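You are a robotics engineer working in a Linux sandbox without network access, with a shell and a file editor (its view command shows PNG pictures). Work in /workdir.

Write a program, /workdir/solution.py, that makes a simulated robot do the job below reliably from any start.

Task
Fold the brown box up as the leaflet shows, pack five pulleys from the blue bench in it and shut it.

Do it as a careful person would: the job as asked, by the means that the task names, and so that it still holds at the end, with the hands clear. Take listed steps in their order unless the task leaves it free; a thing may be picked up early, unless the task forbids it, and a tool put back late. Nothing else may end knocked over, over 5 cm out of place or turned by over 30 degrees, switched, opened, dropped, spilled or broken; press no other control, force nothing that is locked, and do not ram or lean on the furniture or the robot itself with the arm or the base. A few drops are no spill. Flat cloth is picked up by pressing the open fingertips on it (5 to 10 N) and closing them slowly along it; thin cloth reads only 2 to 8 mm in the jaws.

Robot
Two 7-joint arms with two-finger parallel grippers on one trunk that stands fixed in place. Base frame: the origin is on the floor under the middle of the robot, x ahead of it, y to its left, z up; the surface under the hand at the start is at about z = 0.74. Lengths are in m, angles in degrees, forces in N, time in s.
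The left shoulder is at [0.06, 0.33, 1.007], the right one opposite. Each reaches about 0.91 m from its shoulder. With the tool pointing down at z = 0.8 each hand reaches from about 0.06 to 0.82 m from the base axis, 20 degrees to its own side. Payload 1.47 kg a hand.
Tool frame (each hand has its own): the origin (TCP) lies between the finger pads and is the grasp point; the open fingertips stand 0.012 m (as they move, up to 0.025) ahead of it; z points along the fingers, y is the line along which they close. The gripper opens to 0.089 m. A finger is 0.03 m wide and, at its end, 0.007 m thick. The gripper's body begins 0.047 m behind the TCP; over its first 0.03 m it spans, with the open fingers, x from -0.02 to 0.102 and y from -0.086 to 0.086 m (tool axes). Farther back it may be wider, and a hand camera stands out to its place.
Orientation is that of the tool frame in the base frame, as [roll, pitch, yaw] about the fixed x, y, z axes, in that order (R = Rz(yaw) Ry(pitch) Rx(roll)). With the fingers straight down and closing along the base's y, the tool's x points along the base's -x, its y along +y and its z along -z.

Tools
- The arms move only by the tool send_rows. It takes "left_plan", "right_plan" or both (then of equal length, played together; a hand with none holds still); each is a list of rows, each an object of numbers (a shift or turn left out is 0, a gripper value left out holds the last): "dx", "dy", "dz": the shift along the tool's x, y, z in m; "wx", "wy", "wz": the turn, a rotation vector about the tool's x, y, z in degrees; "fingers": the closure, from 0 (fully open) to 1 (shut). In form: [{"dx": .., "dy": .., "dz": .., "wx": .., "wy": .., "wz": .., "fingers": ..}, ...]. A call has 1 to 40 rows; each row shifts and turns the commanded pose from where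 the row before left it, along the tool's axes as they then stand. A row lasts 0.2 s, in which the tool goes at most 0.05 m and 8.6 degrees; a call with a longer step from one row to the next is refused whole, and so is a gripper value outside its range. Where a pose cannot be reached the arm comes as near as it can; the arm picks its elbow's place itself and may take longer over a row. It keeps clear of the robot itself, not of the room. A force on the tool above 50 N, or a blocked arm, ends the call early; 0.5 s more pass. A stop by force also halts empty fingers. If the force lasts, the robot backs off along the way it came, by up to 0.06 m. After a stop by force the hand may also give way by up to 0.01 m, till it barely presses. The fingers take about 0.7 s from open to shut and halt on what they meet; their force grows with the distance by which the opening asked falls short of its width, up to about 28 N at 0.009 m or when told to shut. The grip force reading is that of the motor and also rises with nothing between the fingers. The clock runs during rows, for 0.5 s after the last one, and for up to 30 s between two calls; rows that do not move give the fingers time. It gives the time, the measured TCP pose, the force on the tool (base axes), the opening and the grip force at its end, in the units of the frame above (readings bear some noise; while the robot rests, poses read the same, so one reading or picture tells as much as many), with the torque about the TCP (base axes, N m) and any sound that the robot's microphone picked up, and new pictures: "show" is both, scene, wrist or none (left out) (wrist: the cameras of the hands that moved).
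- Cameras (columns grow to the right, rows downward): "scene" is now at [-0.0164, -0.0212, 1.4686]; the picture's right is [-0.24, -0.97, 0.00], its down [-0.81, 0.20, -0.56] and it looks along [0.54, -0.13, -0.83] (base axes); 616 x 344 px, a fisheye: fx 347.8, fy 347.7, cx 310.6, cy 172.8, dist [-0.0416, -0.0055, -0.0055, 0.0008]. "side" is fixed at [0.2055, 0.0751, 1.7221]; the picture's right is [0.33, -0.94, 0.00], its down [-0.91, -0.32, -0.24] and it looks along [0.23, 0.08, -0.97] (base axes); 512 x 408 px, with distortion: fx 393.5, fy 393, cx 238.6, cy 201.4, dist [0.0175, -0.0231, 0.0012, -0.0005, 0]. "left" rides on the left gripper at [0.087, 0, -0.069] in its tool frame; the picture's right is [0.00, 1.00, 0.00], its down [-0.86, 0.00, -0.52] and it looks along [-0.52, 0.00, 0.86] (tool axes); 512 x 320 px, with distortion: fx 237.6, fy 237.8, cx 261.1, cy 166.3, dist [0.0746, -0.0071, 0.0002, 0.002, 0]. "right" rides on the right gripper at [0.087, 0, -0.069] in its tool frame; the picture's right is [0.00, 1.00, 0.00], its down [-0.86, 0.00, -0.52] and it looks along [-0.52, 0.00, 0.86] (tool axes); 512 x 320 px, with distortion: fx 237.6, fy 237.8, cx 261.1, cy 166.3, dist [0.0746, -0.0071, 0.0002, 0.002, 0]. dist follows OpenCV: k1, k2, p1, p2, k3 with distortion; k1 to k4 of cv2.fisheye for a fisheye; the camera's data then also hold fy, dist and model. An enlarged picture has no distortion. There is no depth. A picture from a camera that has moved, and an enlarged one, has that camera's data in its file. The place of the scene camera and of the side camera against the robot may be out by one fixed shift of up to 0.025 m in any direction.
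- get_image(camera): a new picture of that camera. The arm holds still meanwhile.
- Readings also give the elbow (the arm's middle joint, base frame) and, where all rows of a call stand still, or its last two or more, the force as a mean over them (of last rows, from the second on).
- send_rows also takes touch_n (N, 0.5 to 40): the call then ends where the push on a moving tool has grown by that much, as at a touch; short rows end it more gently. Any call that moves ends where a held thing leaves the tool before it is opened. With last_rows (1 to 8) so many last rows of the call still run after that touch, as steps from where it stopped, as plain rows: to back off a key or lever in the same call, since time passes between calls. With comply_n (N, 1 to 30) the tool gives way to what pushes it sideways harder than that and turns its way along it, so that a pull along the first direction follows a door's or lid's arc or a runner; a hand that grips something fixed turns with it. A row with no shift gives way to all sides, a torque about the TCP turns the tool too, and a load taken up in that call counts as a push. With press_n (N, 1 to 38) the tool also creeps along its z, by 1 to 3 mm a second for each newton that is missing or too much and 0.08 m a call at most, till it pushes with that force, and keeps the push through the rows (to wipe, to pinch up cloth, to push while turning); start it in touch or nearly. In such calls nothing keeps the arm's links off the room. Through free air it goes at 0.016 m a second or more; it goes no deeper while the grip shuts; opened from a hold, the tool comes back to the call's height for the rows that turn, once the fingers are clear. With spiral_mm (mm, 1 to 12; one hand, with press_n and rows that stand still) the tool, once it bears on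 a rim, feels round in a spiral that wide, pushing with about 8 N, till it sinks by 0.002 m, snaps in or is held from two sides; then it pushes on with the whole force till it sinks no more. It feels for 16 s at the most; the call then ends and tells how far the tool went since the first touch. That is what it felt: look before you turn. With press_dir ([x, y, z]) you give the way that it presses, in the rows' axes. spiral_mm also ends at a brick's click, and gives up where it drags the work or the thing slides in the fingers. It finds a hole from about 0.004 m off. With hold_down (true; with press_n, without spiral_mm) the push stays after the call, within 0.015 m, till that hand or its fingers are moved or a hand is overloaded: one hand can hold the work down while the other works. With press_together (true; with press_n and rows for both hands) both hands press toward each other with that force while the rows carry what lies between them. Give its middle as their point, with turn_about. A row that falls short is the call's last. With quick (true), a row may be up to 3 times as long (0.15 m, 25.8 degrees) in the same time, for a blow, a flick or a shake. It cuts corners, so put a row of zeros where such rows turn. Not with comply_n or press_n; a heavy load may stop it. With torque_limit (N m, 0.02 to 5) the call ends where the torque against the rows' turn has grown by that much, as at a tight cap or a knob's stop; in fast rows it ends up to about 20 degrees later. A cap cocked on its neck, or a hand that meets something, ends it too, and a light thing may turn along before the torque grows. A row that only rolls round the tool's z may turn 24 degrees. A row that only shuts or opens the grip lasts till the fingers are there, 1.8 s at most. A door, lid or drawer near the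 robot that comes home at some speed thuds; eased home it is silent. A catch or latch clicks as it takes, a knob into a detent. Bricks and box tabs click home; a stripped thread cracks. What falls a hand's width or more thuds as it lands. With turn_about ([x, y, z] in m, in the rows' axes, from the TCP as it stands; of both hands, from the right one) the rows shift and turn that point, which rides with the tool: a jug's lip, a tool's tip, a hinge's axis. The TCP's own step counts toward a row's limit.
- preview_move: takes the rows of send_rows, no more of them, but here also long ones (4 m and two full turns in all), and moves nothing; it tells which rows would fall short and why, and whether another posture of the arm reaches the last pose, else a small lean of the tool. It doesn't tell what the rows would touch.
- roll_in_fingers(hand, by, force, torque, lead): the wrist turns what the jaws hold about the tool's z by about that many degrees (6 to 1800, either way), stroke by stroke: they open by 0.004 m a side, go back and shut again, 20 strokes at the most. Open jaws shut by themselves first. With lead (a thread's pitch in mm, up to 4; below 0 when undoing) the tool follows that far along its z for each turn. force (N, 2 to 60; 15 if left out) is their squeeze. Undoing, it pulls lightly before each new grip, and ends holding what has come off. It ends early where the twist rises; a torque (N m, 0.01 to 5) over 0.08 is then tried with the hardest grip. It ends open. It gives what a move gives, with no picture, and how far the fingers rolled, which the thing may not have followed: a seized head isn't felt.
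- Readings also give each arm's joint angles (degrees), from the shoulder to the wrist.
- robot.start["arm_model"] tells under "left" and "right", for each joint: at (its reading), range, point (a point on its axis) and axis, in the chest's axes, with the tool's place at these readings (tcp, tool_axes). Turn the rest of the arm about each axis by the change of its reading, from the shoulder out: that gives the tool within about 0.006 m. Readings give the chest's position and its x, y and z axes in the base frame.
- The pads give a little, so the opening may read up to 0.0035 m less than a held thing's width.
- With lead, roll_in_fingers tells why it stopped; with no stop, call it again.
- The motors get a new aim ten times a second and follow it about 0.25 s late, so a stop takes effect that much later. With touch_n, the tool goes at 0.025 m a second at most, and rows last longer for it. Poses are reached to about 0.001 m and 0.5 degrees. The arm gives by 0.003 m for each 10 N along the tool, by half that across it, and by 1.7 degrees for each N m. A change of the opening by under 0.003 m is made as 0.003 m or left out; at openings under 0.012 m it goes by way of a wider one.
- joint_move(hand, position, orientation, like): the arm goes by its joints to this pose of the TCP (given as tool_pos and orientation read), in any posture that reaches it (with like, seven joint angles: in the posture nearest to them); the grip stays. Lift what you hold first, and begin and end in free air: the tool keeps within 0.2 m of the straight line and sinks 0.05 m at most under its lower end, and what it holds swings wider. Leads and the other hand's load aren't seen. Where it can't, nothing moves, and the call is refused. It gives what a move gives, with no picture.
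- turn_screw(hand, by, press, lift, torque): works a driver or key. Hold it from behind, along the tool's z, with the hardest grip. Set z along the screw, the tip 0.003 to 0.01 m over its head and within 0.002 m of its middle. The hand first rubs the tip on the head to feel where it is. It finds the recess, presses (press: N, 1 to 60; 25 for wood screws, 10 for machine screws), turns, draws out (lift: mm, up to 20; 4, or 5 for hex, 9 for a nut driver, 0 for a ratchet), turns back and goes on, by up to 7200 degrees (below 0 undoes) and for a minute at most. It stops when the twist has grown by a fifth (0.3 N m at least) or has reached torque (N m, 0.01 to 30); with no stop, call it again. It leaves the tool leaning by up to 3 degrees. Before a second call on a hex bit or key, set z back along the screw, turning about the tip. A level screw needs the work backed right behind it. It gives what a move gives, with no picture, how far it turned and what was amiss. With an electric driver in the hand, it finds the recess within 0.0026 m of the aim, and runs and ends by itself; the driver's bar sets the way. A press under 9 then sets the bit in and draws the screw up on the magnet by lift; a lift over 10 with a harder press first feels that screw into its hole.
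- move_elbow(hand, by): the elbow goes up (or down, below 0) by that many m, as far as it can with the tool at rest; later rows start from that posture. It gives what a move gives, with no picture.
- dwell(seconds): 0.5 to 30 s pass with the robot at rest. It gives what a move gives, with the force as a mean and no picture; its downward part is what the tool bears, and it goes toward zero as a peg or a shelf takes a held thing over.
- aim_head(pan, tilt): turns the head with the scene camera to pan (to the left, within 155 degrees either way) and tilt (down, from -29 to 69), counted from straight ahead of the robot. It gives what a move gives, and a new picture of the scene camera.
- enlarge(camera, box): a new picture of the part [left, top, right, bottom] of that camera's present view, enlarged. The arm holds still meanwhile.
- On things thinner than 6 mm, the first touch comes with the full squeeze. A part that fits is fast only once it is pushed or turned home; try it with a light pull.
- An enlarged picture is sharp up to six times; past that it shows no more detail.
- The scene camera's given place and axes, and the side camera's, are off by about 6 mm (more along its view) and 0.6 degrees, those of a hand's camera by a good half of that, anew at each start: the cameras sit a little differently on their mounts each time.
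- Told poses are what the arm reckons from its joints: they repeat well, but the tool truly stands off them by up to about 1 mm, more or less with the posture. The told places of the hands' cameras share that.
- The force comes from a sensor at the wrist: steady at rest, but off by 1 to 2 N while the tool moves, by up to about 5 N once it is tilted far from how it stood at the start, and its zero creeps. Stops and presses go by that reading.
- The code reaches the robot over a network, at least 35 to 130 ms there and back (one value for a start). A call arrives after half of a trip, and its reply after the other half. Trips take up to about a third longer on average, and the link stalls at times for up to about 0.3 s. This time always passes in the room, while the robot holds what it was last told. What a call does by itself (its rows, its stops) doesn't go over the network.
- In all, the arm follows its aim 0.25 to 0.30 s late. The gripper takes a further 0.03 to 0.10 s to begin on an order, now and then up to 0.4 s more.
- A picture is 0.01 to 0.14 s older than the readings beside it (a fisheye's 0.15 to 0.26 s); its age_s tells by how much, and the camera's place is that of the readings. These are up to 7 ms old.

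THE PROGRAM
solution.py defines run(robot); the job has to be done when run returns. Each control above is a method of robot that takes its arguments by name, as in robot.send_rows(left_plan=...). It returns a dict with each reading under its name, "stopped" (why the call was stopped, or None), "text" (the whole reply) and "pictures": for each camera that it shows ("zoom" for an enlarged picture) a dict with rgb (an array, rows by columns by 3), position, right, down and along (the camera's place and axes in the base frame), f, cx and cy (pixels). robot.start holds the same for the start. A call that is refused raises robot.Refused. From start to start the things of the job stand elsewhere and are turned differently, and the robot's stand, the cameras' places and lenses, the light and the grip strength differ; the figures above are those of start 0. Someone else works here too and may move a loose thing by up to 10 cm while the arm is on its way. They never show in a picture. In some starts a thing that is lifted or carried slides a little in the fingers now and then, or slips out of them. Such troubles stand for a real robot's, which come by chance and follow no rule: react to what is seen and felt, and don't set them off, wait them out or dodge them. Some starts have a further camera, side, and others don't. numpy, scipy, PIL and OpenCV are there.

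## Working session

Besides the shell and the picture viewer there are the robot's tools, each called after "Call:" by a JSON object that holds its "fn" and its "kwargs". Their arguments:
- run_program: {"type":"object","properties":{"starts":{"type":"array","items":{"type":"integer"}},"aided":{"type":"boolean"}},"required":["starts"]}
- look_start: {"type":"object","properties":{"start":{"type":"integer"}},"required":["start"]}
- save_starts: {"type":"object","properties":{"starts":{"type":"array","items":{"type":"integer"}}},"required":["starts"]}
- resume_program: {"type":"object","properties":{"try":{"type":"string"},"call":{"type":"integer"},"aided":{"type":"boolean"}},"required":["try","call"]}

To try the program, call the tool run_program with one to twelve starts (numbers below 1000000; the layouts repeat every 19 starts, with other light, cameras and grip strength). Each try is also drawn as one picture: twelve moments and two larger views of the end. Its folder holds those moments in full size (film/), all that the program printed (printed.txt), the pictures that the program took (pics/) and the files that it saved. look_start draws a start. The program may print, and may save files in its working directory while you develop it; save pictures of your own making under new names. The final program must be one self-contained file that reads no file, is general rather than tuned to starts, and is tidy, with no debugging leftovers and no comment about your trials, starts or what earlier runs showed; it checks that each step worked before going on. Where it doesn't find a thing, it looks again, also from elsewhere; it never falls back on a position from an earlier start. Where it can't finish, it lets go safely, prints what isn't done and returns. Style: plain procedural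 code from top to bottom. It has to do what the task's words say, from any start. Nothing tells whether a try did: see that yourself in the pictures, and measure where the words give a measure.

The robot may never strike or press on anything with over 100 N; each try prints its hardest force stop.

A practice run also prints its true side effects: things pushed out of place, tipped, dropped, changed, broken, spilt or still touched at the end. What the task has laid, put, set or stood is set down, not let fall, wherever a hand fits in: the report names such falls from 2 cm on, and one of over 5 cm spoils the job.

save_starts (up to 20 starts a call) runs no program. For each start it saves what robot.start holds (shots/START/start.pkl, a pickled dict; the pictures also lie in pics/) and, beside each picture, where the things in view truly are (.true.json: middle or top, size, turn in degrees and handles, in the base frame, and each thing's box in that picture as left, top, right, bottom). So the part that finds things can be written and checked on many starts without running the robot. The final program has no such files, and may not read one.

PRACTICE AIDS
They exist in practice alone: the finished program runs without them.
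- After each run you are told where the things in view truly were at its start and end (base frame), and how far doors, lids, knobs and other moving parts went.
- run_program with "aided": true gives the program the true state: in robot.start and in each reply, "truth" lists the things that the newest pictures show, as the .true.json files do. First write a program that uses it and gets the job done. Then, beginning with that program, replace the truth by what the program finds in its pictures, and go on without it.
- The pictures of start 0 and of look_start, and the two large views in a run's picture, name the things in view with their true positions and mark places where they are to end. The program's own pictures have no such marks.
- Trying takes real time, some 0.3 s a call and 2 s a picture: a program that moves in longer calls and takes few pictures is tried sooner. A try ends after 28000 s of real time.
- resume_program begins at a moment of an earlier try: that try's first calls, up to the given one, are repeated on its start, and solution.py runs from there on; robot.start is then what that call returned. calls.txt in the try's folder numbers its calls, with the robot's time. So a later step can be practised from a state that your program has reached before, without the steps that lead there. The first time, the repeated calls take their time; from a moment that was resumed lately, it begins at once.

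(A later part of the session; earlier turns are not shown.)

```bash
cd /workdir && cat dev/vision.py
```

```text
# ---------------------------------------------------------------- the model of the blank

def both_ways(half):
    return list(half) + [(-u, v) for u, v in reversed(half)]


def blank_panels():
    """For each panel: the panel that carries it, the way it points when flat, and its outline from the hinge on."""
    top, inner = -WALL_HINGE - WALL_HEIGHT, -WALL_HINGE - WALL_HEIGHT - WALL_TOP
    lid = WALL_HINGE + WALL_HEIGHT
    panels = {
        "base": (None, None, both_ways([(SIDE_HINGE, -WALL_HINGE), (SIDE_HINGE, WALL_HINGE)])),
        "front wall": ("base", -V, both_ways([(0.0935, -WALL_HINGE), (0.0935, top)])),
        "wall top": ("front wall", -V, both_ways([(0.090, top), (0.090, inner)])),
        "inner wall": ("wall top", -V, both_ways([(0.0895, inner), (0.087, inner - INNER_WALL)])),
        "back wall": ("base", V, both_ways([(0.092, WALL_HINGE), (0.092, lid)])),
        "lid": ("back wall", V, both_ways([(WING_HINGE, lid), (WING_HINGE, LID_END)])),
        "flap": ("lid", V, both_ways([(0.082, LID_END), (0.070, LID_END + FLAP_LENGTH)])),
    }
    rim, wing = SIDE_HINGE + SIDE_WIDTH, WING_HINGE + WING_WIDTH
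    outlines = {
        "side": [(SIDE_HINGE, FRONT_EAR_HINGE), (rim, FRONT_EAR_HINGE), (rim, BACK_EAR_HINGE), (SIDE_HINGE, BACK_EAR_HINGE)],
        "front ear": [(0.095, FRONT_EAR_HINGE), (0.095, -0.1528), (0.128, -0.1528), (0.138, -0.1328), (0.138, FRONT_EAR_HINGE)],
        "back ear": [(0.095, BACK_EAR_HINGE), (0.095, 0.1485), (0.128, 0.1485), (0.138, 0.1285), (0.138, BACK_EAR_HINGE)],
        "wing": [(WING_HINGE, 0.153), (0.102, 0.156), (0.113, 0.168), (0.122, 0.183), (wing, 0.197), (wing, 0.305), (WING_HINGE, 0.321)],
    }
    for side, name in SIDES.items():
        for part, carrier, flat in (("side", "base", side * U), ("front ear", name + " side", -V),
                                    ("back ear", name + " side", V), ("wing", "lid", side * U)):
            panels[f"{name} {part}"] = (carrier, flat, [(side * u, v) for u, v in outlines[part]])
    return {name: (carrier, flat, np.c_[outline, np.full(len(outline), CARD / 2)]) for name, (carrier, flat, outline) in panels.items()}


SIDES = {-1: "near", 1: "far"}
PANELS = blank_panels()


def folded_panels(place, folds):
    """The corners of each panel's two faces in the base frame, with the box at a place and folded by the given angles."""
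    frames, faces = {}, []
    for name, (carrier, flat, outline) in PANELS.items():
        if carrier is None:
            frames[name] = (turn(Z, place[2]), np.array([place[0], place[1], BENCH_Z]))
        else:
            rotation, shift = frames[carrier]
            fold = turn(np.cross(flat, Z), folds.get(name, 0))
            frames[name] = (rotation @ fold, shift + rotation @ (outline[0] - fold @ outline[0]))
        rotation, shift = frames[name]
        faces.append(np.array([outline - CARD / 2 * Z, outline + CARD / 2 * Z]) @ rotation.T + shift)
    return faces


def edge_samples():
    """Points along all edges, each as two corners (counted over all panels) and its share of the way between them."""
    samples, first = [], 0
    for _, _, outline in PANELS.values():
        for a in range(len(outline)):
            b = (a + 1) % len(outline)
            count = round(np.linalg.norm(outline[b] - outline[a]) / 0.007)
            samples += [(first + a, first + b, (k + 0.5) / count) for k in range(count)]
        first += len(outline)
    a, b, share = zip(*samples)
    return np.array(a), np.array(b), np.array(share)[:, None]


EDGE_FROM, EDGE_TO, EDGE_SHARE = edge_samples()


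def edge_points(faces, slide=0.0):
    corners = np.concatenate(faces, axis=1)
    return corners[:, EDGE_FROM] + (EDGE_SHARE + slide) * (corners[:, EDGE_TO] - corners[:, EDGE_FROM])


# ---------------------------------------------------------------- seeing

BLUE, BROWN = 0.09, 0.27
MOUNT_SPREAD = {"scene": [0.015] * 3 + [0.6] * 3, "left": [0.004] * 3 + [0.35] * 3, "right": [0.004] * 3 + [0.35] * 3}


def view_of(camera, picture):
    """A picture with its warmth: red against blue, counted from the blue of the bench."""
    rgb = cv2.GaussianBlur(picture["rgb"].astype(np.float32), (0, 0), 0.8)
    warmth = (rgb[..., 0] - rgb[..., 2]) / (rgb[..., 0] + rgb[..., 2] + 10)
    bench = S.bench_warmth.setdefault(camera, np.median(warmth[warmth < np.percentile(warmth, 8) + 0.05]))
    return SimpleNamespace(camera=camera, warmth=warmth - bench, light=rgb.mean(axis=2), **picture)


def snapshot(camera):
    return view_of(camera, S.robot.get_image(camera=camera)["pictures"][camera])


def project(view, points):
    """The pixels at which points show. A mount is a camera's shift and turn from where it is told to be."""
    mount = S.mounts[view.camera]
    local = ((points - view.position) @ np.array([view.right, view.down, view.along]).T - mount[:3]) @ turn(mount[3:], 1)
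    flat = local[..., :2] / np.maximum(local[..., 2:], 1e-3)
    radius = np.linalg.norm(flat, axis=-1, keepdims=True) + 1e-9
    k = view.dist
    if view.model == "fisheye":
        angle = np.arctan(radius)
        flat = flat * angle / radius * np.polyval([*k[3::-1], 1], angle ** 2)
    else:
        flat = flat * np.minimum(1, 2.5 / radius)
        square = np.minimum(radius, 2.5) ** 2
        flat = flat * (np.polyval([k[4], k[1], k[0], 1], square) + 2 * flat @ [[k[3]], [k[2]]]) + square * [k[3], k[2]]
    return flat * [view.f, view.fy] + [view.cx, view.cy]


def sample(image, pixels, outside=np.nan):
    pixels = pixels.astype(np.float32)
    return cv2.remap(image, pixels[..., 0], pixels[..., 1], cv2.INTER_LINEAR, borderValue=outside)


def bench_grid(xs, ys, height):
    return np.stack(np.broadcast_arrays(xs[:, None], ys, BENCH_Z + height), axis=-1)


def silhouette(view, faces):
    mask = np.zeros(view.warmth.shape, np.uint8)
    for corners in faces:
        cv2.fillConvexPoly(mask, cv2.convexHull(np.round(16 * project(view, corners.reshape(-1, 3))).astype(np.int32)), 1, shift=4)
    return mask.astype(np.float32)


def match_outline(view, faces, reach):
    """Pairs points of the model's outline with the nearest change from card to bench, up to a reach away."""
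    points = edge_points(faces)
    pixels = project(view, points)
    along = project(view, edge_points(faces, 0.01))[0] - pixels[0]
    normal = along[:, ::-1] * [1, -1] / (np.linalg.norm(along, axis=1, keepdims=True) + 1e-9)
    index, normal = np.tile(np.arange(len(normal)), 2), np.r_[normal, -normal]
    face = np.argmax(np.sum(pixels[:, index] * normal, axis=2), axis=0)
    pixels = pixels[face, index]
    steps = np.arange(-40, 40.1, 0.5)
    rays = pixels[:, None] + steps[:, None] * normal[:, None]
    covered = sample(silhouette(view, faces), rays[:, np.isin(steps, (2, 4))], 1).max(axis=1) > 0.2
    warmth = sample(view.warmth, rays)
    inside, outside, here, ahead = warmth[:, :-11], warmth[:, 11:], warmth[:, 5:-6], warmth[:, 6:-5]
    middle = (inside + outside) / 2
    crossing = (inside > BROWN) & (outside < BLUE) & (here >= middle) & (ahead < middle)
    offsets = np.where(crossing, steps[5:-6] + 0.5 * (here - middle) / np.maximum(here - ahead, 1e-6), np.inf)
    offset = offsets[np.arange(len(offsets)), np.argmin(np.abs(offsets), axis=1)]
    scale = np.linalg.norm(points[face, index] - view.position, axis=1) / view.f
    good = ~covered & (np.abs(offset) * scale < reach)
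    return face[good], index[good], normal[good], (np.sum(pixels * normal, axis=1) + offset)[good]


def fit_box(views, loose, calibrate=(), reach=0.025):
    """Fits the model's outline to pictures: its place, the loose folds and the mounts of the named cameras."""
    guess = np.r_[box_place(), [S.folds.get(name, 0) for name in loose], np.zeros(6 * len(calibrate))]
    spread = np.r_[0.03, 0.03, 6, np.full(len(loose), 5), [value for camera in calibrate for value in MOUNT_SPREAD[camera]]]

    def adopt(change):
        values = guess + change * spread
        set_box(*values[:3])
        S.folds.update(zip(loose, values[3:]))
        S.mounts.update(zip(calibrate, values[3 + len(loose):].reshape(-1, 6)))
        return folded_panels(box_place(), S.folds)

    def errors(change, matches):
        points = edge_points(adopt(change))
        return np.concatenate([change] + [np.sum(project(view, points[face, index]) * normal, axis=1) - seen
                                          for view, (face, index, normal, seen) in zip(views, matches)])

    change = np.r_[np.zeros(3 + len(loose)), [value for camera in calibrate for value in S.mounts[camera] / MOUNT_SPREAD[camera]]]
    for span in np.geomspace(reach, 0.003, 5):
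        faces = adopt(change)
        matches = [match_outline(view, faces, span) for view in views]
        change = least_squares(errors, change, args=(matches,), loss="soft_l1", max_nfev=8, ftol=1e-4).x
    return int(np.sum(np.abs(errors(change, matches)[len(change):]) < 1.5))


def search_box(view):
    """Finds the box anywhere on the bench, to a centimetre or two; tells how well it fits there (0 to 1)."""
    cell = 0.005
    xs, ys = np.arange(-0.2, 1.3, cell), np.arange(-0.9, 1.2, cell)
    warmth = sample(view.warmth, project(view, bench_grid(xs, ys, CARD)))
    brown, blue = np.float32(warmth > BROWN), np.float32(warmth < BLUE)
    middle, best = S.origin[:2], 0
    for yaw in range(-75, 76, 3):
        shape = np.zeros((191, 191), np.uint8)
        for corners in folded_panels((*middle, yaw), S.folds):
            rays = corners[0] - view.position
            shadow = view.position[:2] + rays[:, :2] * (BENCH_Z - view.position[2]) / rays[:, 2:] - middle
            cv2.fillConvexPoly(shape, np.round(shadow[:, ::-1] / cell + 95).astype(np.int32), 1)
        rim = cv2.dilate(shape, np.ones((9, 9))) - shape
        score = cv2.filter2D(brown, -1, np.float32(shape / shape.sum())) * cv2.filter2D(blue, -1, np.float32(rim / rim.sum()))
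        row, column = np.unravel_index(np.argmax(score), score.shape)
        if score[row, column] > best:
            best = score[row, column]
            set_box(xs[row], ys[column], yaw)
    return best


def bare_share(view):
    """The share of the model's silhouette in which the bench shows instead of card."""
    card = cv2.erode(silhouette(view, folded_panels(box_place(), S.folds)), np.ones((3, 3)))
    return np.sum(card * (view.warmth < BLUE / 2)) / max(card.sum(), 1)


def scan_fold(views, name):
    """The angle of a fold at which the model covers the most card and the least bench."""
    def cost(angle):
        faces = folded_panels(box_place(), {**S.folds, name: angle})
        return abs(angle - S.folds[name]) + sum(np.sum(silhouette(view, faces) * sign) for view, sign in zip(views, signs))

    signs = [np.float32(view.warmth < BLUE) - np.float32(view.warmth > BROWN) for view in views]
    return min(S.folds[name] + np.arange(-round(S.folds[name] / 10) - 1, 3) * 10, key=cost)


def disc(radius, cell, hole=0.0):
    steps = np.arange(-round(radius / cell), round(radius / cell) + 1) * cell
    distance = np.hypot(steps[:, None], steps)
    shape = np.float32((distance <= radius) & (distance >= hole))
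    return shape / shape.sum()


def find_pulleys(views):
    """The middles of the pulleys: grey discs of their size with a dark bore. Earlier views count first."""
    cell, fine = 0.002, 0.0005
    xs, ys, steps = np.arange(0.1, 0.9, cell), np.arange(-0.6, 0.6, cell), np.arange(-48, 49) * fine
    found = []
    for view in views:
        warmth = sample(view.warmth, project(view, bench_grid(xs, ys, PULLEY_HEIGHT / 2)))
        grey, clear = np.float32((warmth > 0.06) & (warmth < BROWN)), np.float32((warmth <= 0.06) | (warmth >= BROWN))
        score = cv2.filter2D(grey, -1, disc(0.022, cell)) * cv2.filter2D(clear, -1, disc(0.040, cell, 0.034))
        while score.max() > 0.7:
            row, column = np.unravel_index(np.argmax(score), score.shape)
            fit = score[row, column]
            cv2.circle(score, (int(column), int(row)), round(0.04 / cell), 0, -1)
            light = sample(view.light, project(view, bench_grid(xs[row] + steps, ys[column] + steps, PULLEY_HEIGHT)))
            bore = cv2.filter2D(light, -1, disc(0.004, fine)) / cv2.filter2D(light, -1, disc(0.012, fine, 0.008))
            bore = np.nan_to_num(bore, nan=1)[24:-24, 24:-24]
            middle = np.array([xs[row], ys[column]]) + steps[24:-24][list(np.unravel_index(np.argmin(bore), bore.shape))]
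            if bore.min() < (0.7 if fit > 0.85 else 0.4) and all(np.linalg.norm(middle - other) > 0.04 for other in found):
                found.append(middle)
    return found


def find_bench_edge(views):
    """The x of the bench's front edge, seen from above."""
    xs, ys = np.arange(0.12, S.origin[0], 0.001), np.arange(-0.15, 0.55, 0.005)
    fronts = []
    for view in views:
        warmth = sample(view.warmth, project(view, bench_grid(xs, ys, 0)))
        blue = cv2.erode(np.uint8(warmth < BLUE), np.ones((15, 1)), anchor=(0, 0))
        first = np.argmax(blue, axis=0)
        fronts += [xs[row] for column, row in enumerate(first) if row > 3 and np.isfinite(warmth[row - 4, column])]
    fronts = np.array(fronts)
    support = np.sum(np.abs(fronts[:, None] - fronts) < 0.004, axis=1)
    if len(fronts) == 0 or support.max() < 15:
        raise Failed("the bench's edge is not in view")
    return float(np.mean(fronts[np.abs(fronts - fronts[np.argmax(support)]) < 0.004]))


def watch():
    """Takes both hands up to where their cameras overlook the work, and gives the views of all cameras."""
    x = min(S.origin[0] + 0.08, 0.56)
    ys = {"left": S.origin[1] + 0.22, "right": min(S.origin[1] - 0.2, 0)}
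    move_hands({hand: [above(S.aim[hand][0], max(S.aim[hand][0][2] - BENCH_Z, 0.16), S.aim[hand][1]),
                       above((x, ys[hand]), 0.28, grip_axes(180, -15), SHUT)] for hand in HANDS})
    S.aim = {hand: pose(hand) for hand in HANDS}
    return [snapshot(camera) for camera in CAMERAS]


def locate(expected):
    """Measures the box's place and the folds that are expected at some angles; gives the views."""
    views = watch()
    S.folds.update(expected)
    if bare_share(views[0]) > 0.1:
        search_box(views[0])
    fit_box(views, list(expected))
    scanned = {name: scan_fold(views, name) for name in expected}
    if any(abs(angle - S.folds[name]) > 1 for name, angle in scanned.items()):
        S.folds.update(scanned)
        fit_box(views, list(expected))
    return views
```

```bash
cd /workdir && cat dev/steps.py
```

```text
# ---------------------------------------------------------------- ways of handling

def pin(hand, point, axes, newtons, height=CARD):
    """Presses the card down on the bench with the shut fingertips, and keeps pressing."""
    goal = at([*point, height + 0.003], axes, SHUT, lowest_part(axes))
    move(hand, [(goal[0] + 0.07 * Z, *goal[1:])])
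    S.aim[hand] = pose(hand)
    check_box_in_place()
    move(hand, [goal])
    press(hand, newtons)
    move(hand, [moved(hand, force(hand) * [0.0007, 0.0007, 0])])
    press(hand, newtons, rows=2, hold_down=True)


def check_box_in_place():
    if bare_share(snapshot("scene")) > 0.04:
        raise Failed("the box has moved")


def pinch(hand, point, axes, gap):
    """Slides the fingers over a panel's edge and shuts them on it."""
    move(hand, [at(point - 0.065 * axes[:, 2], axes, closure(gap))])
    S.aim[hand] = pose(hand)
    if move(hand, [at(point, axes)], touch_n=6):
        raise Failed("the fingers met the card's edge")
    move(hand, [at(point, axes, SHUT)])
    if S.now[hand + "_finger_gap"] < 0.001:
        raise Failed("the fingers missed the card")


def let_go(hand, gap=0.04):
    position, axes = S.aim[hand]
    move(hand, [(position, axes, closure(gap))])
    move(hand, [(position - 0.07 * axes[:, 2], axes, None)])


def on_panel(hinge, angle, lever, axes, depth, flat=-V):
    """The waypoint for pushing onward a panel that stands at an angle from the way it points when flat."""
    return touching(hinge + lever * (Z * sin(angle) + flat * cos(angle)), flat * sin(angle) - Z * cos(angle), axes, depth - CARD / 2)


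def back_off():
    """Lets go of the card and draws both hands back along their fingers."""
    for hand in HANDS:
        resync(hand)
        position, axes = S.aim[hand]
        if 0.001 < S.now[hand + "_finger_gap"] < 0.02:
            move(hand, [(position, axes, closure(0.03))])
        move(hand, [(position - 0.05 * axes[:, 2], axes, None)], step=0.015)
        S.aim[hand] = pose(hand)


def pulley_grip(pulley, others):
    """The way to hold a pulley that keeps the fingers farthest from the others."""
    def room(yaw):
        closing = grip_axes(yaw)[:2, 1]
        return min([np.linalg.norm(pulley + side * 0.04 * closing - other) for other in others for side in (-1, 1)] + [0.06])
    return grip_axes(max((180, 200, 160, 220, 140, 240, 260), key=room))


def pick_pulley(pulley, others):
    """Looks at a pulley again from close by, and grips it."""
    axes = pulley_grip(pulley, others)
    move("right", [above(pulley, 0.11, axes, closure(0.075))])
    S.aim["right"] = pose("right")
    near = [seen for seen in find_pulleys([snapshot("right")]) if np.linalg.norm(seen - pulley) < 0.02]
    if not near:
        raise Failed("the pulley has moved")
    move("right", [above(near[0], 0.055, axes)])
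    if move("right", [above(near[0], 0.026, axes)], touch_n=6):
        raise Failed("the fingers met something on the way to the pulley")
    move("right", [above(near[0], 0.025, axes, SHUT)])
    if abs(S.now["right_finger_gap"] - 2 * PULLEY_RADIUS) > 0.006:
        move("right", [moved("right", [0, 0, 0], closure(0.075))])
        raise Failed("the fingers missed the pulley")


def put_pulley(spot, axes, height):
    """Carries the gripped pulley at a height to a spot and sets it down there."""
    start, start_axes = S.aim["right"]
    move("right", [above(start, height, start_axes), above(spot, height, axes), above(spot, 0.038, axes)])
    move("right", [above(spot, 0.018, axes)], touch_n=3)
    move("right", [moved("right", [0, 0, 0], closure(0.06))])
    lift_hand("right")


# ---------------------------------------------------------------- laying out the work

def find_blank():
    move_hands({hand: [above((min(S.aim[hand][0][0], 0.42), S.aim[hand][0][1]), 0.34, S.aim[hand][1], OPEN)] for hand in HANDS})
    travel("right", above((0.35, -0.38), 0.31, grip_axes(180)))
    travel("left", above((0.30, 0.58), 0.31, grip_axes(270)))
    for pan, tilt in ((8, 57), (30, 50), (-15, 50)):
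        note(S.robot.aim_head(pan=pan, tilt=tilt))
        scene = snapshot("scene")
        if search_box(scene) > 0.4:
            fit_box([scene], [], reach=0.04)
            views = watch()
            fit_box(views[1:], [], reach=0.05)
            fit_box(views, [], ["scene"], reach=0.05)
            S.edge = find_bench_edge(views[1:])
            return views
    raise Failed("the blank is not in view")


def blank_goal():
    return np.array([S.edge + SIDE_HINGE + SIDE_WIDTH - OVERHANG, BLANK_Y, 0])


def clear_the_way():
    """Moves the pulleys that lie where the blank is to go."""
    path = np.concatenate([edge_points(folded_panels(place, {}))[0, :, :2] for place in np.linspace(box_place(), blank_goal(), 9)])

    def in_the_way(point, margin=0.0):
        return point[1] > BLANK_Y - 0.255 - margin or np.linalg.norm(path - point, axis=1).min() < 0.04 + margin

    views = watch()
    pulleys = find_pulleys(views[::-1])
    xs, ys = np.arange(S.edge, S.edge + 0.40, 0.005), np.arange(-0.36, 0, 0.005)
    bench = np.any([sample(view.warmth, project(view, bench_grid(xs, ys, 0))) < BLUE for view in views], axis=0)
    room = 0.005 * cv2.distanceTransform(np.pad(np.uint8(bench), 1), cv2.DIST_L2, 5)[1:-1, 1:-1]
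    spots = [spot for spot in bench_grid(xs, ys, 0)[room > 0.042, :2] if spot[0] < 0.62 and not in_the_way(spot, 0.01)]
    for index in np.argsort([-pulley[1] for pulley in pulleys]):
        pulley, others = pulleys[index], pulleys[:index] + pulleys[index + 1:]
        if in_the_way(pulley):
            if not spots:
                raise Failed("no free spot for a pulley")
            spot = max(spots, key=lambda s: min([0.085] + [np.linalg.norm(s - o) for o in others]) - 0.01 * np.linalg.norm(s - pulley))
            pick_pulley(pulley, others)
            put_pulley(spot, pulley_grip(spot, others), 0.055)
            pulleys[index] = spot


def drag_blank():
    """Slides the blank under both hands' fingertips until it lies square, its near side over the bench's edge."""
    points = {"left": np.array([0, 0.2, CARD]), "right": np.array([0, -0.125, CARD])}
    axes = {"left": grip_axes(270), "right": grip_axes(180, -15, -15)}
    start, way = box_place(), blank_goal() - box_place()
    beyond = 1 + 0.1 + 0.002 / max(np.linalg.norm(way[:2]), 0.004)

    def plans(stages):
        result = {hand: [] for hand in HANDS}
        for share, height in stages:
            set_box(*(start + way * [share, share, min(share, 1)]))
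            for hand in HANDS:
                result[hand].append((to_world(points[hand] + height * Z) - axes[hand] @ lowest_part(axes[hand]), axes[hand], SHUT))
        return result

    move_hands(plans([(0, 0.1), (0, 0.05)]))
    S.aim = {hand: pose(hand) for hand in HANDS}
    check_box_in_place()
    move_hands(plans([(0, 0.003)]))
    move_hands(plans([(0, -0.004)]), step=0.002)
    move_hands(plans([(share, -0.004) for share in np.linspace(0, beyond, 9)[1:]]), step=0.012)
    move_hands(plans([(beyond, 0.1)]))
    set_box(*(start + way))


def calibrate_cameras():
    """Finds how the cameras sit on their mounts from views of the flat blank with the hands turned two ways."""
    move_hands({"left": [at([0.03, 0.30, 0.16], grip_axes(270), OPEN)], "right": [at([0.03, -0.04, 0.16], grip_axes(270), OPEN)]})
    hold(0.5)
    turned = [snapshot(hand) for hand in HANDS]
    fit_box(locate({}) + turned, [], CAMERAS, reach=0.012)


# ---------------------------------------------------------------- the sides and their ears

def pad_pose(hinge, inward, length, angle, lean, axes, depth):
    """The waypoint at which the open gripper's outer pad bears on a panel that stands at an angle about its hinge."""
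    axes = turn(np.cross(inward, Z), lean) @ axes
    outward = -inward * cos(angle) + Z * sin(angle)
    normal = inward * sin(angle) + Z * cos(angle)
    edge = hinge + length * outward + CARD / 2 * (Z - normal)
    slope = min(lean, 90 - angle)
    point = edge + 0.011 * (inward * sin(slope) - Z * cos(slope)) + depth * (inward * cos(slope) + Z * sin(slope))
    return at(point, axes, OPEN, np.array([lowest_part(axes)[0], -HALF_GAP * np.sign((axes.T @ inward)[1]), OPEN_TIP]))


def score_far_side():
    """Starts the far side's crease: one hand holds it down, the other tilts the blank up by its overhanging edge."""
    def pad(angle, depth):
        return pad_pose(np.array([SIDE_HINGE, -0.06, 0]), U, 2 * SIDE_HINGE + SIDE_WIDTH, angle, 20, grip_axes(270, 0, -15), depth)

    pin("left", (SIDE_HINGE + SIDE_WIDTH / 2 + 0.004, 0.07), grip_axes(270, 0, 15), 35)
    approach("right", pad(0, -0.008), 0.08)
    move("right", [pad(0, 0.0035)], step=0.006)
    move("right", [pad(a, 0.0035) for a in (2, 5, 10, 16, 22, 28, 34, 40, 46, 52)], step=0.025)
    hold(2)
    move("right", [pad(a, 0.0) for a in range(45, 0, -5)] + [pad(0, -0.008)], step=0.025)
    move("left", [moved("left", 0.06 * Z)], step=0.02)


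def fold_side(side):
    """Folds a side right over with the open gripper's pad and holds it there, so that it stands when it springs back."""
    if side < 0:
        pin("left", (0, 0.07), grip_axes(270, 0, 20), 35)
        hand, v, axes = "right", -0.05, grip_axes(270, 0, -20)
    else:
        pin("right", (0, -0.07), grip_axes(270, 0, -20), 35)
        hand, v, axes = "left", 0.06, grip_axes(270, 0, 15)

    def pad(angle, depth):
        return pad_pose(np.array([side * SIDE_HINGE, v, 0]), -side * U, SIDE_WIDTH, angle, np.interp(angle, [60, 100], [20, 0]), axes, depth)

    start = max(S.folds.get(SIDES[side] + " side", 0), 0)
    first = pad(start, 0)
    approach(hand, (first[0] + 0.011 * side * S.axes @ U, *first[1:]))
    move(hand, [pad(start, 0.003)], step=0.006)
    move(hand, [pad(a, np.interp(a, [90, 140], [0.003, 0])) for a in np.linspace(start, 161, 16)[1:]], step=0.012)
    hold(6)
    move(hand, [pad(a, -0.002) for a in np.linspace(151, 80, 5)], step=0.02)
    lift_hand(hand, 0.05)


def fold_ear(hand, side, hinge_v, axes):
    """Swings an ear far round with the shut fingers and holds it there."""
    along, inward = np.sign(hinge_v) * V, -side * U
    hinge = np.array([side * SIDE_HINGE, hinge_v, 0.007])

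    def finger(angle, slack=0.0):
        normal = inward * cos(angle) - along * sin(angle)
        behind = 0.0105 * abs(cos(angle)) + 0.0165 * abs(sin(angle)) + slack
        point = hinge + 0.035 * (along * cos(angle) + inward * sin(angle)) - behind * normal
        return at(point + (axes @ (TIP - lowest_part(axes)))[2] * Z, axes, SHUT)

    approach(hand, finger(0, 0.036))
    move(hand, [finger(a) for a in np.linspace(0, 158, 12)], step=0.018)
    hold(3)
    last = finger(80, 0.006)
    move(hand, [finger(115, 0.002), last, (last[0] + 0.07 * Z, *last[1:])])


def stand_side(hand, side, v, axes):
    """Pushes a side upright again from outside."""
    def finger(u):
        return at([side * u, v, 0.036], axes, SHUT)

    approach(hand, finger(SIDE_HINGE + 0.04), 0.05)
    move(hand, [finger(SIDE_HINGE + 0.007)], step=0.012)
    move(hand, [finger(SIDE_HINGE + 0.02), moved(hand, [side * 0.013, 0, 0.05])])


def fold_back_ears():
    pin("right", (0, -0.07), grip_axes(270, 0, -20), 35)
    for side in (1, -1):
        fold_ear("left", side, BACK_EAR_HINGE, grip_axes(270, 10 * (side < 0), 15))


def fold_front_ears():
    pin("left", (0, 0.135), grip_axes(270, 0, 20), 30)
    for side in (1, -1):
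        fold_ear("right", side, FRONT_EAR_HINGE, grip_axes(270, 0, -15))
        stand_side("right", side, -0.05, grip_axes(270, 0, -15))


# ---------------------------------------------------------------- the front and back walls

FRONT_HINGE, BACK_HINGE = np.array([0, -WALL_HINGE, CARD / 2]), np.array([0, WALL_HINGE, CARD / 2])
LID_HINGE = BACK_HINGE + WALL_HEIGHT * Z


def tilt_box(hand, grip, axes, hinge, angle):
    """Starts a wall's crease: pinches a side and tilts the box by it, while the other hand holds the wall down."""
    other, away = HANDS[hand == "left"], np.sign(hinge[1])
    pinch(hand, grip, axes, 0.045)
    swing(hand, hinge, -away * U, angle)
    hold(5)
    swing(hand, hinge, away * U, 20)
    move(other, [moved(other, [0, away * 0.01, 0.03]), moved(other, [0, away * 0.06, 0.20])], step=0.02)
    swing(hand, hinge, away * U, angle - 32)
    swing(hand, hinge, away * U, 12, touch_n=6)
    let_go(hand)


def score_front_wall():
    pin("right", (0, -0.138), grip_axes(180, 0, -25), 35)
    tilt_box("left", np.array([SIDE_HINGE, 0.06, 0.025]), grip_axes(270, 0, 20), FRONT_HINGE, 42)


def roll_front_wall():
    """The right hand raises the wall and bends it over; the left rolls the inner wall down until its tabs click home."""
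    outside, inside = grip_axes(180, 0, -40), grip_axes(180, 0, 40)
    foot = FRONT_HINGE + 0.025 * U
    top = foot + WALL_HEIGHT * Z
    knee = top + WALL_TOP * V - 0.05 * U
    back = np.array([knee[0], -WALL_HINGE - CARD / 2, 0.025])
    pin("left", (0.025, 0.05), grip_axes(180, 0, 25), 30)
    approach("right", at(foot + [0, -0.125, 0.010], outside, SHUT))
    move("right", [at(foot + [0, -0.100, 0.010], outside)] + [on_panel(foot, a, 0.088, outside, 0.002) for a in np.linspace(18, 88, 9)], step=0.012)
    move("right", [on_panel(top, a, np.interp(a, [100, 150, 180], [0.041, 0.039, 0.030]), outside, np.interp(a, [100, 180], [0.002, 0]))
                   for a in range(100, 181, 10)], step=0.004)
    move("left", [moved("left", 0.08 * Z)])
    approach("left", on_panel(knee, 180, 0.035, inside, -0.01), 0.03)
    move("left", [on_panel(knee, a, 0.035, inside, 0.003) for a in (180, 190, 200)], step=0.004)
    move("right", [moved("right", [0, -0.01, 0.01]), touching(back + 0.035 * Z + 0.05 * U, -V, outside, -0.025), touching(back, -V, outside, -0.02)], step=0.02)
    move("right", [touching(back, -V, outside, 0.001)], step=0.005)
    move("left", [on_panel(knee, a, 0.035, inside, 0.003) for a in np.linspace(208, 260, 8)], step=0.004)
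    clicks = S.clicks
    for _ in range(10):
        move_hands({"left": [moved("left", [0, -0.0025, 0.0009])], "right": [moved("right", [0, 0.002, -0.0009])]}, step=0.002)
        if (where("left") - where("right"))[1] < 0.021 or force("left")[1] > 34:
            break
    for _ in range(8):
        if S.clicks >= clicks + 2:
            break
        move_hands({"left": [moved("left", -0.0018 * Z)], "right": [moved("right", 0.0008 * Z)]}, step=0.001)
    move_hands({"left": [moved("left", [0, 0.045, 0.012])], "right": [moved("right", -0.04 * V)]}, step=0.005)


def seat_tabs():
    pin("right", (0, -0.0915), grip_axes(180), 33, 0.053)


def slide_box():
    """Slides the box toward the right hand, which has to reach the lid."""
    pin("right", (0, 0.015), grip_axes(270, 0, -15), 10)
    position, axes = S.aim["right"]
    move("right", [(position + [0, 1.2 * (BOX_Y - S.origin[1]), 0], axes, None)], step=0.012)
    set_box(S.origin[0], BOX_Y, S.yaw)


def score_back_wall():
    pin("left", (0, 0.136), grip_axes(180, 0, 35), 35)
    tilt_box("right", np.array([-SIDE_HINGE, -0.03, 0.028]), grip_axes(270, 0, -38), BACK_HINGE, 58)


# ---------------------------------------------------------------- the lid

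def raise_lid():
    """Stands the back wall up by the lid's flap, then starts the creases of the wings and the flap by twisting them."""
    place, along = box_place(), grip_axes(180, 0, 90)
    flap_hinge = np.array([0, LID_END, CARD / 2])
    pin("right", (0, -0.02), grip_axes(180, 0, -20), 30)
    slope = S.folds["back wall"] + 2
    lid_frame(slope)
    move("left", [at([0, 0.42, 0.10], grip_axes(180, 0, 75))])
    pinch("left", flap_hinge + 0.014 * V, along, 0.08)
    swing("left", BACK_HINGE, U, 92 - slope)
    hold(5)
    swing("left", BACK_HINGE, U, -62)
    let_go("left", 0.06)
    set_box(*place)
    lid_frame(30)
    for side in SIDES:
        hinge = np.array([side * WING_HINGE, 0.285, CARD / 2])
        pinch("left", hinge + side * 0.027 * U, along, 0.08)
        swing("left", hinge, -side * V, 95)
        hold(2)
        swing("left", hinge, side * V, 40)
        let_go("left", 0.02)
    pinch("left", flap_hinge + 0.014 * V, along, 0.08)
    swing("left", flap_hinge, U, 75)
    swing("left", BACK_HINGE, U, -28)
    let_go("left", 0.03)
    set_box(*place)


def press_over(hinge, flat, peak):
    """Pushes a panel that already stands right over with the left hand's shut fingertips and holds it there."""
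    axes = grip_axes(180, 0, 25)
    first, last = on_panel(hinge, 45, 0.03, axes, 0, flat), on_panel(hinge, 80, 0.03, axes, -0.003, flat)
    approach("left", (first[0] + 0.018 * S.axes @ flat, *first[1:]))
    move("left", [on_panel(hinge, a, 0.03, axes, 0.002, flat) for a in np.linspace(45, peak, 12)], step=0.01)
    hold(6)
    move("left", [on_panel(hinge, a, 0.03, axes, -0.001, flat) for a in (135, 110) if a < peak] + [last, (last[0] + 0.06 * Z, *last[1:])])


def crease_lid():
    """The wings are to stand square. The flap is to spring outward, since its rub on the front wall keeps the lid shut."""
    pin("right", (0, 0.185), grip_axes(270, 0, -30), 35)
    for side in (1, -1):
        press_over(np.array([side * WING_HINGE, 0.275, CARD / 2]), side * U, 160)
    press_over(np.array([0, LID_END + 0.002, CARD / 2]), V, 105)
    move("left", [moved("left", [0, 0.06, 0.08])])


PLACES = np.array([(0, 0.004), (0.048, 0.046), (-0.048, 0.046), (0.048, -0.038), (-0.048, -0.038)])


def sort_pulleys(views):
    """The pulleys in the box, in the box's frame, and those outside it."""
    inside, outside = [], []
    for pulley in find_pulleys(views[::-1]):
        local = S.axes[:2, :2].T @ (pulley - S.origin[:2])
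        if np.abs(local).max() < SIDE_HINGE:
            inside.append(local)
        else:
            outside.append(pulley)
    return inside, outside


def pack(views):
    inside, outside = sort_pulleys(views)
    move("left", [above((S.origin[0], S.origin[1] + 0.40), 0.28, grip_axes(180))])
    outside.sort(key=lambda pulley: pulley[1])
    while outside and len(inside) < PULLEY_COUNT:
        place = max(PLACES, key=lambda p: min([0.056] + [np.linalg.norm(p - other) for other in inside]))
        pick_pulley(outside.pop(), outside)
        put_pulley(to_world([*place, 0]), S.axes @ grip_axes(180), 0.09)
        inside.append(place)


def on_flap(lid, flap, axes, depth):
    return on_panel(LID_HINGE + LID_LENGTH * (Z * cos(lid) - V * sin(lid)), 90 + lid + flap, 0.02, axes, depth, V)


def shut_lid():
    """The left hand swings the lid over and then backs the back wall; the right tucks the flap in and presses the lid home."""
    outside, behind = grip_axes(180, 0, -35), grip_axes(180, 0, 45)
    back = np.array([0, WALL_HINGE + CARD / 2, 0.035])
    move("right", [at([0, -0.17, 0.14], outside, SHUT)])
    approach("left", at(BACK_HINGE + [0, 0.255, 0.009], behind, SHUT))
    move("left", [at(BACK_HINGE + [0, 0.222, 0.009], behind)] + [on_panel(BACK_HINGE, a, 0.217, behind, 0, V) for a in np.linspace(8, 90, 14)], step=0.02)
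    move("left", [on_panel(LID_HINGE, a, 0.158, behind, 0, V) for a in np.linspace(96, 152, 10)], step=0.015)
    approach("right", on_flap(62, 64, outside, 0), 0.04)
    move("left", [moved("left", [0, 0.02, 0.03]), touching(back + 0.07 * Z, V, behind, -0.03), touching(back, V, behind, -0.025)])
    move("left", [touching(back, V, behind, 0.001)], step=0.006)
    move("right", [on_flap(lid, flap, outside, depth) for lid, flap, depth in
                   ((63, 80, 0.002), (66, 100, 0.005), (72, 102, 0.005), (77, 102, 0.005), (80, 100, 0.005), (82, 98, 0.004))], step=0.004)
    hold(5)
    move("right", [moved("right", -0.015 * V)], step=0.004)
    move("right", [moved("right", 0.05 * Z), at([0, -0.072, 0.11], outside)])
    move("right", [at([0, -0.072, 0.052], outside)], touch_n=6)
    hold(4)
    move("right", [moved("right", 0.02 * Z)], step=0.004)
    move("left", [moved("left", 0.02 * V)], step=0.004)
```

```bash
cd /workdir && cat dev/main.py dev/dbg.py dev/m1.py dev/m2.py; cat t.sh
```

```text
# ---------------------------------------------------------------- the job

def attempt(step, *arguments, expected=(), loose=()):
    """Does a step, looks at the result, and tries again until each expected fold (name: angle, least angle) stands."""
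    expected = dict(expected)
    for _ in range(3):
        try:
            step(*arguments)
            stopped = False
        except Failed as reason:
            print(f"{step.__name__}: {reason}")
            stopped = True
            back_off()
        views = locate({**{name: S.folds[name] for name in loose}, **{name: angle for name, (angle, _) in expected.items()}})
        if not stopped and all(S.folds[name] >= least for name, (_, least) in expected.items()):
            return views
    raise Failed(f"{step.__name__} did not work")


def lay_out():
    views = find_blank()
    attempt(clear_the_way)
    attempt(drag_blank)
    calibrate_cameras()
    S.edge = find_bench_edge(views[1:])
    for _ in range(3):
        if np.all(np.abs(blank_goal() - box_place()) < [0.005, 0.015, 4]):
            return
        attempt(drag_blank)
    raise Failed("the blank could not be laid at the bench's edge")


SIDE_NAMES = ("near side", "far side")


def fold_sides():
    attempt(score_far_side, expected={"far side": (16, 8)})
    attempt(fold_side, -1, expected={"near side": (88, 70), "near front ear": (-20, -90), "near back ear": (-20, -90)}, loose=["far side"])
    attempt(fold_side, 1, expected={"far side": (86, 70), "far front ear": (-10, -90), "far back ear": (-10, -90)}, loose=["near side"])


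def fold_ears():
    attempt(fold_back_ears, expected={"near back ear": (86, 55), "far back ear": (86, 55)}, loose=SIDE_NAMES)
    attempt(fold_front_ears, expected={"near front ear": (86, 55), "far front ear": (86, 55)}, loose=SIDE_NAMES)


def fold_front_wall():
    attempt(score_front_wall, expected={"front wall": (16, 7)}, loose=SIDE_NAMES)
    S.folds.update({"wall top": 90, "inner wall": 90, "near side": 90, "far side": 90, "near front ear": 90, "far front ear": 90})
    attempt(roll_front_wall, expected={"front wall": (90, 80)})
    S.folds["front wall"] = 90
    attempt(seat_tabs)


def fold_lid():
    attempt(slide_box)
    attempt(score_back_wall, expected={"back wall": (20, 10)})
    attempt(raise_lid, expected={"back wall": (8, -5), "near wing": (52, 30), "far wing": (52, 30), "flap": (39, 20)})
    return attempt(crease_lid, expected={"back wall": (9, -5), "near wing": (93, 75), "far wing": (93, 75), "flap": (60, 45)})


def pack_and_shut():
    views = locate({})
    for _ in range(6):
        if len(sort_pulleys(views)[0]) >= PULLEY_COUNT:
            break
        try:
            pack(views)
        except Failed as reason:
            print(f"pack: {reason}")
        views = locate({})
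    else:
        raise Failed("the pulleys are not all packed")
    S.folds.update({"flap": 88})
    attempt(shut_lid, expected={"back wall": (88, 78), "lid": (91, 84)})


def run(robot):
    begin(robot)
    lay_out()
    fold_sides()
    fold_ears()
    fold_front_wall()
    fold_lid()
    pack_and_shut()

# ---- development only
import pickle, time, sys, os
np.set_printoptions(precision=4,suppress=True,linewidth=200)
S.truth={};S.fresh=set();S.pul=[];S.calls=0
TR=open('trace.txt','w');LOG=open('log.txt','w')
_print=print
def print(*a,**k):
    if 'file' not in k:
        _print(*a,file=LOG,flush=True);_print(*a,file=TR,flush=True)
    _print(*a,**k)
NAMES={'left side':'near side','right side':'far side','left front ear':'near front ear','right front ear':'far front ear','left back ear':'near back ear','right back ear':'far back ear','left lid wing':'near wing','right lid wing':'far wing','lid flap':'flap'}
def short(k): return ''.join(w[0] for w in k.split())+{'lid':'id','flap':'l','far wing':'g','near wing':'g'}.get(k,'')
def take(r):
    for t in r.get('truth',[]) or []:
        k=t['name'].replace('brown box ','');k=NAMES.get(k,k)
        if k=='pulley': S.pul.append(np.array(t['centre']))
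        else: S.truth[k]=t;S.fresh.add(k)
def caller():
    f=sys._getframe(2);out=[]
    while f and len(out)<2:
        n=f.f_code.co_name
        if n not in('move','move_hands','note','_mh','approach','<listcomp>','wrapped'): out.append(f'{n}:{f.f_lineno}')
        f=f.f_back
    return '<'.join(out)
_note=note
def note(r):
    take(r);r=_note(r)
    heard=[l for l in r.get('text','').split('\n') if 'heard' in l]
    print(S.now['time_s'],caller(),*[f"{h[0]} {np.round(where(h)*1000,1)} F{np.round(force(h),1)} g{S.now[h+'_finger_gap']*1000:.0f}" for h in HANDS],*heard,r.get('stopped') or '',file=TR,flush=True)
    return r
def snapshot(camera):
    r=S.robot.get_image(camera=camera);take(r)
    return view_of(camera,r['pictures'][camera])
def report(tag):
    s=f"{tag} t{S.now['time_s']:.0f} box {box_place()[:2]*1000//1} {S.yaw:.1f}"
    if 'brown box' in S.fresh:
        b=S.truth['brown box'];s+=f" err {np.round((S.origin[:2]-b['centre'][:2])*1000,1)} {S.yaw-b['yaw']:.1f}"
    for k in PANELS:
        t=S.truth[k]['now'] if k in S.fresh and 'now' in S.truth[k] else None
        e=S.folds.get(k,0)
        if k in S.show or (t is not None and abs(t-e)>6): s+=f" {short(k)}={e:.0f}"+(f"/{t:.0f}" if t is not None else '')
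    print(s,file=TR,flush=True);print(s,file=LOG,flush=True)
_locate=locate
def locate(expected):
    S.fresh=set();S.pul=[];c=time.process_time();v=_locate(expected);S.show=list(expected)
    f=sys._getframe(1);report((f.f_locals['step'].__name__ if 'step' in f.f_locals else f.f_code.co_name)+f' cpu{time.process_time()-c:.0f} bare{bare_share(v[0]):.3f}')
    pickle.dump((box_place(),S.folds,S.mounts,S.bench_warmth,getattr(S,'edge',0)),open(f"state_{S.now['time_s']:.0f}.pkl",'wb'))
    return v
_cal=calibrate_cameras
def calibrate_cameras():
    _cal();report('calibrated');print({k:np.round(v*[1000,1000,1000,1,1,1],1).tolist() for k,v in S.mounts.items()},file=TR)
_fb=find_blank
def find_blank():
    S.show=[];v=_fb();report(f'found edge {S.edge:.4f}');return v
_bs=bare_share
def bare_share(v):
    b=_bs(v);print('bare',round(b,4),file=TR);return b
_fp=find_pulleys
def find_pulleys(views):
    P=_fp(views)
    print('pulleys',len(P),[np.round(p,3).tolist() for p in P],[np.round(1000*min((p-t[:2] for t in S.pul),key=np.linalg.norm)).tolist() for p in P if S.pul],file=TR);return P
def resume(robot,state):
    if 'arm_model' not in robot.start: robot.start['arm_model']=pickle.load(open('/workdir/shots/0/start.pkl','rb'))['arm_model']
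    begin(robot);S.show=[]
    place,S.folds,S.mounts,S.bench_warmth,S.edge=pickle.load(open(state,'rb'));set_box(*place)
def probe(tag,cams='scene,left'):
    S.fresh=set()
    for c in cams.split(','): snapshot(c)
    b=S.truth.get('brown box',{})
    print(tag,' '.join(f"{short(k)}={S.truth[k]['now']:.1f}" for k in PANELS if k in S.fresh and 'now' in S.truth[k] and abs(S.truth[k]['now'])>0.9),b.get('centre'),b.get('yaw'),file=TR,flush=True)

_run=run
def run(robot):
    try: _run(robot);print('DONE')
    except Exception as e:
        import traceback
        traceback.print_exc(file=LOG);LOG.flush();print('END',repr(e)[:200])

def run(robot):
    resume(robot,'/workdir/runs/049_start4/state_202.pkl')
    side,hinge_v,axes=-1,BACK_EAR_HINGE,grip_axes(270,10,15)
    along, inward = np.sign(hinge_v) * V, -side * U
    hinge = np.array([side * SIDE_HINGE, hinge_v, 0.007])
    def finger(angle, slack=0.0):
        normal = inward * cos(angle) - along * sin(angle)
        behind = 0.0105 * abs(cos(angle)) + 0.0165 * abs(sin(angle)) + slack
        point = hinge + 0.035 * (along * cos(angle) + inward * sin(angle)) - behind * normal
        return at(point + (axes @ (TIP - lowest_part(axes)))[2] * Z, axes, SHUT)
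    probe('start','scene,side,left')
    for w in [finger(0,s) for s in (0.018,0.008,0.004,0)]+[finger(a) for a in (7,14,21,28,43,57)]:
        move('left',[w],step=0.018);probe('','side,left')
# t.sh RUN START FROM TO : trace between robot times
awk -v a=$3 -v b=$4 '$1+0>=a && $1+0<=b' runs/$1_start$2/trace.txt | sed 's/\[ */[/g; s/  */ /g; s/<[a-z_]*:[0-9]*//; s/ g0//g' | cut -c1-${5:-170}
```

```bash
cd /workdir; ls runs | tail -20
```

```text
036_start0
037_start0
038_start0
039_start0
040_start0
041_start0
042_start0
043_start0
044_start0
045_start0
046_start0
047_start0
048_start13
048_start17
048_start4
049_start0
049_start17
049_start4
049_start9
050_start4
```

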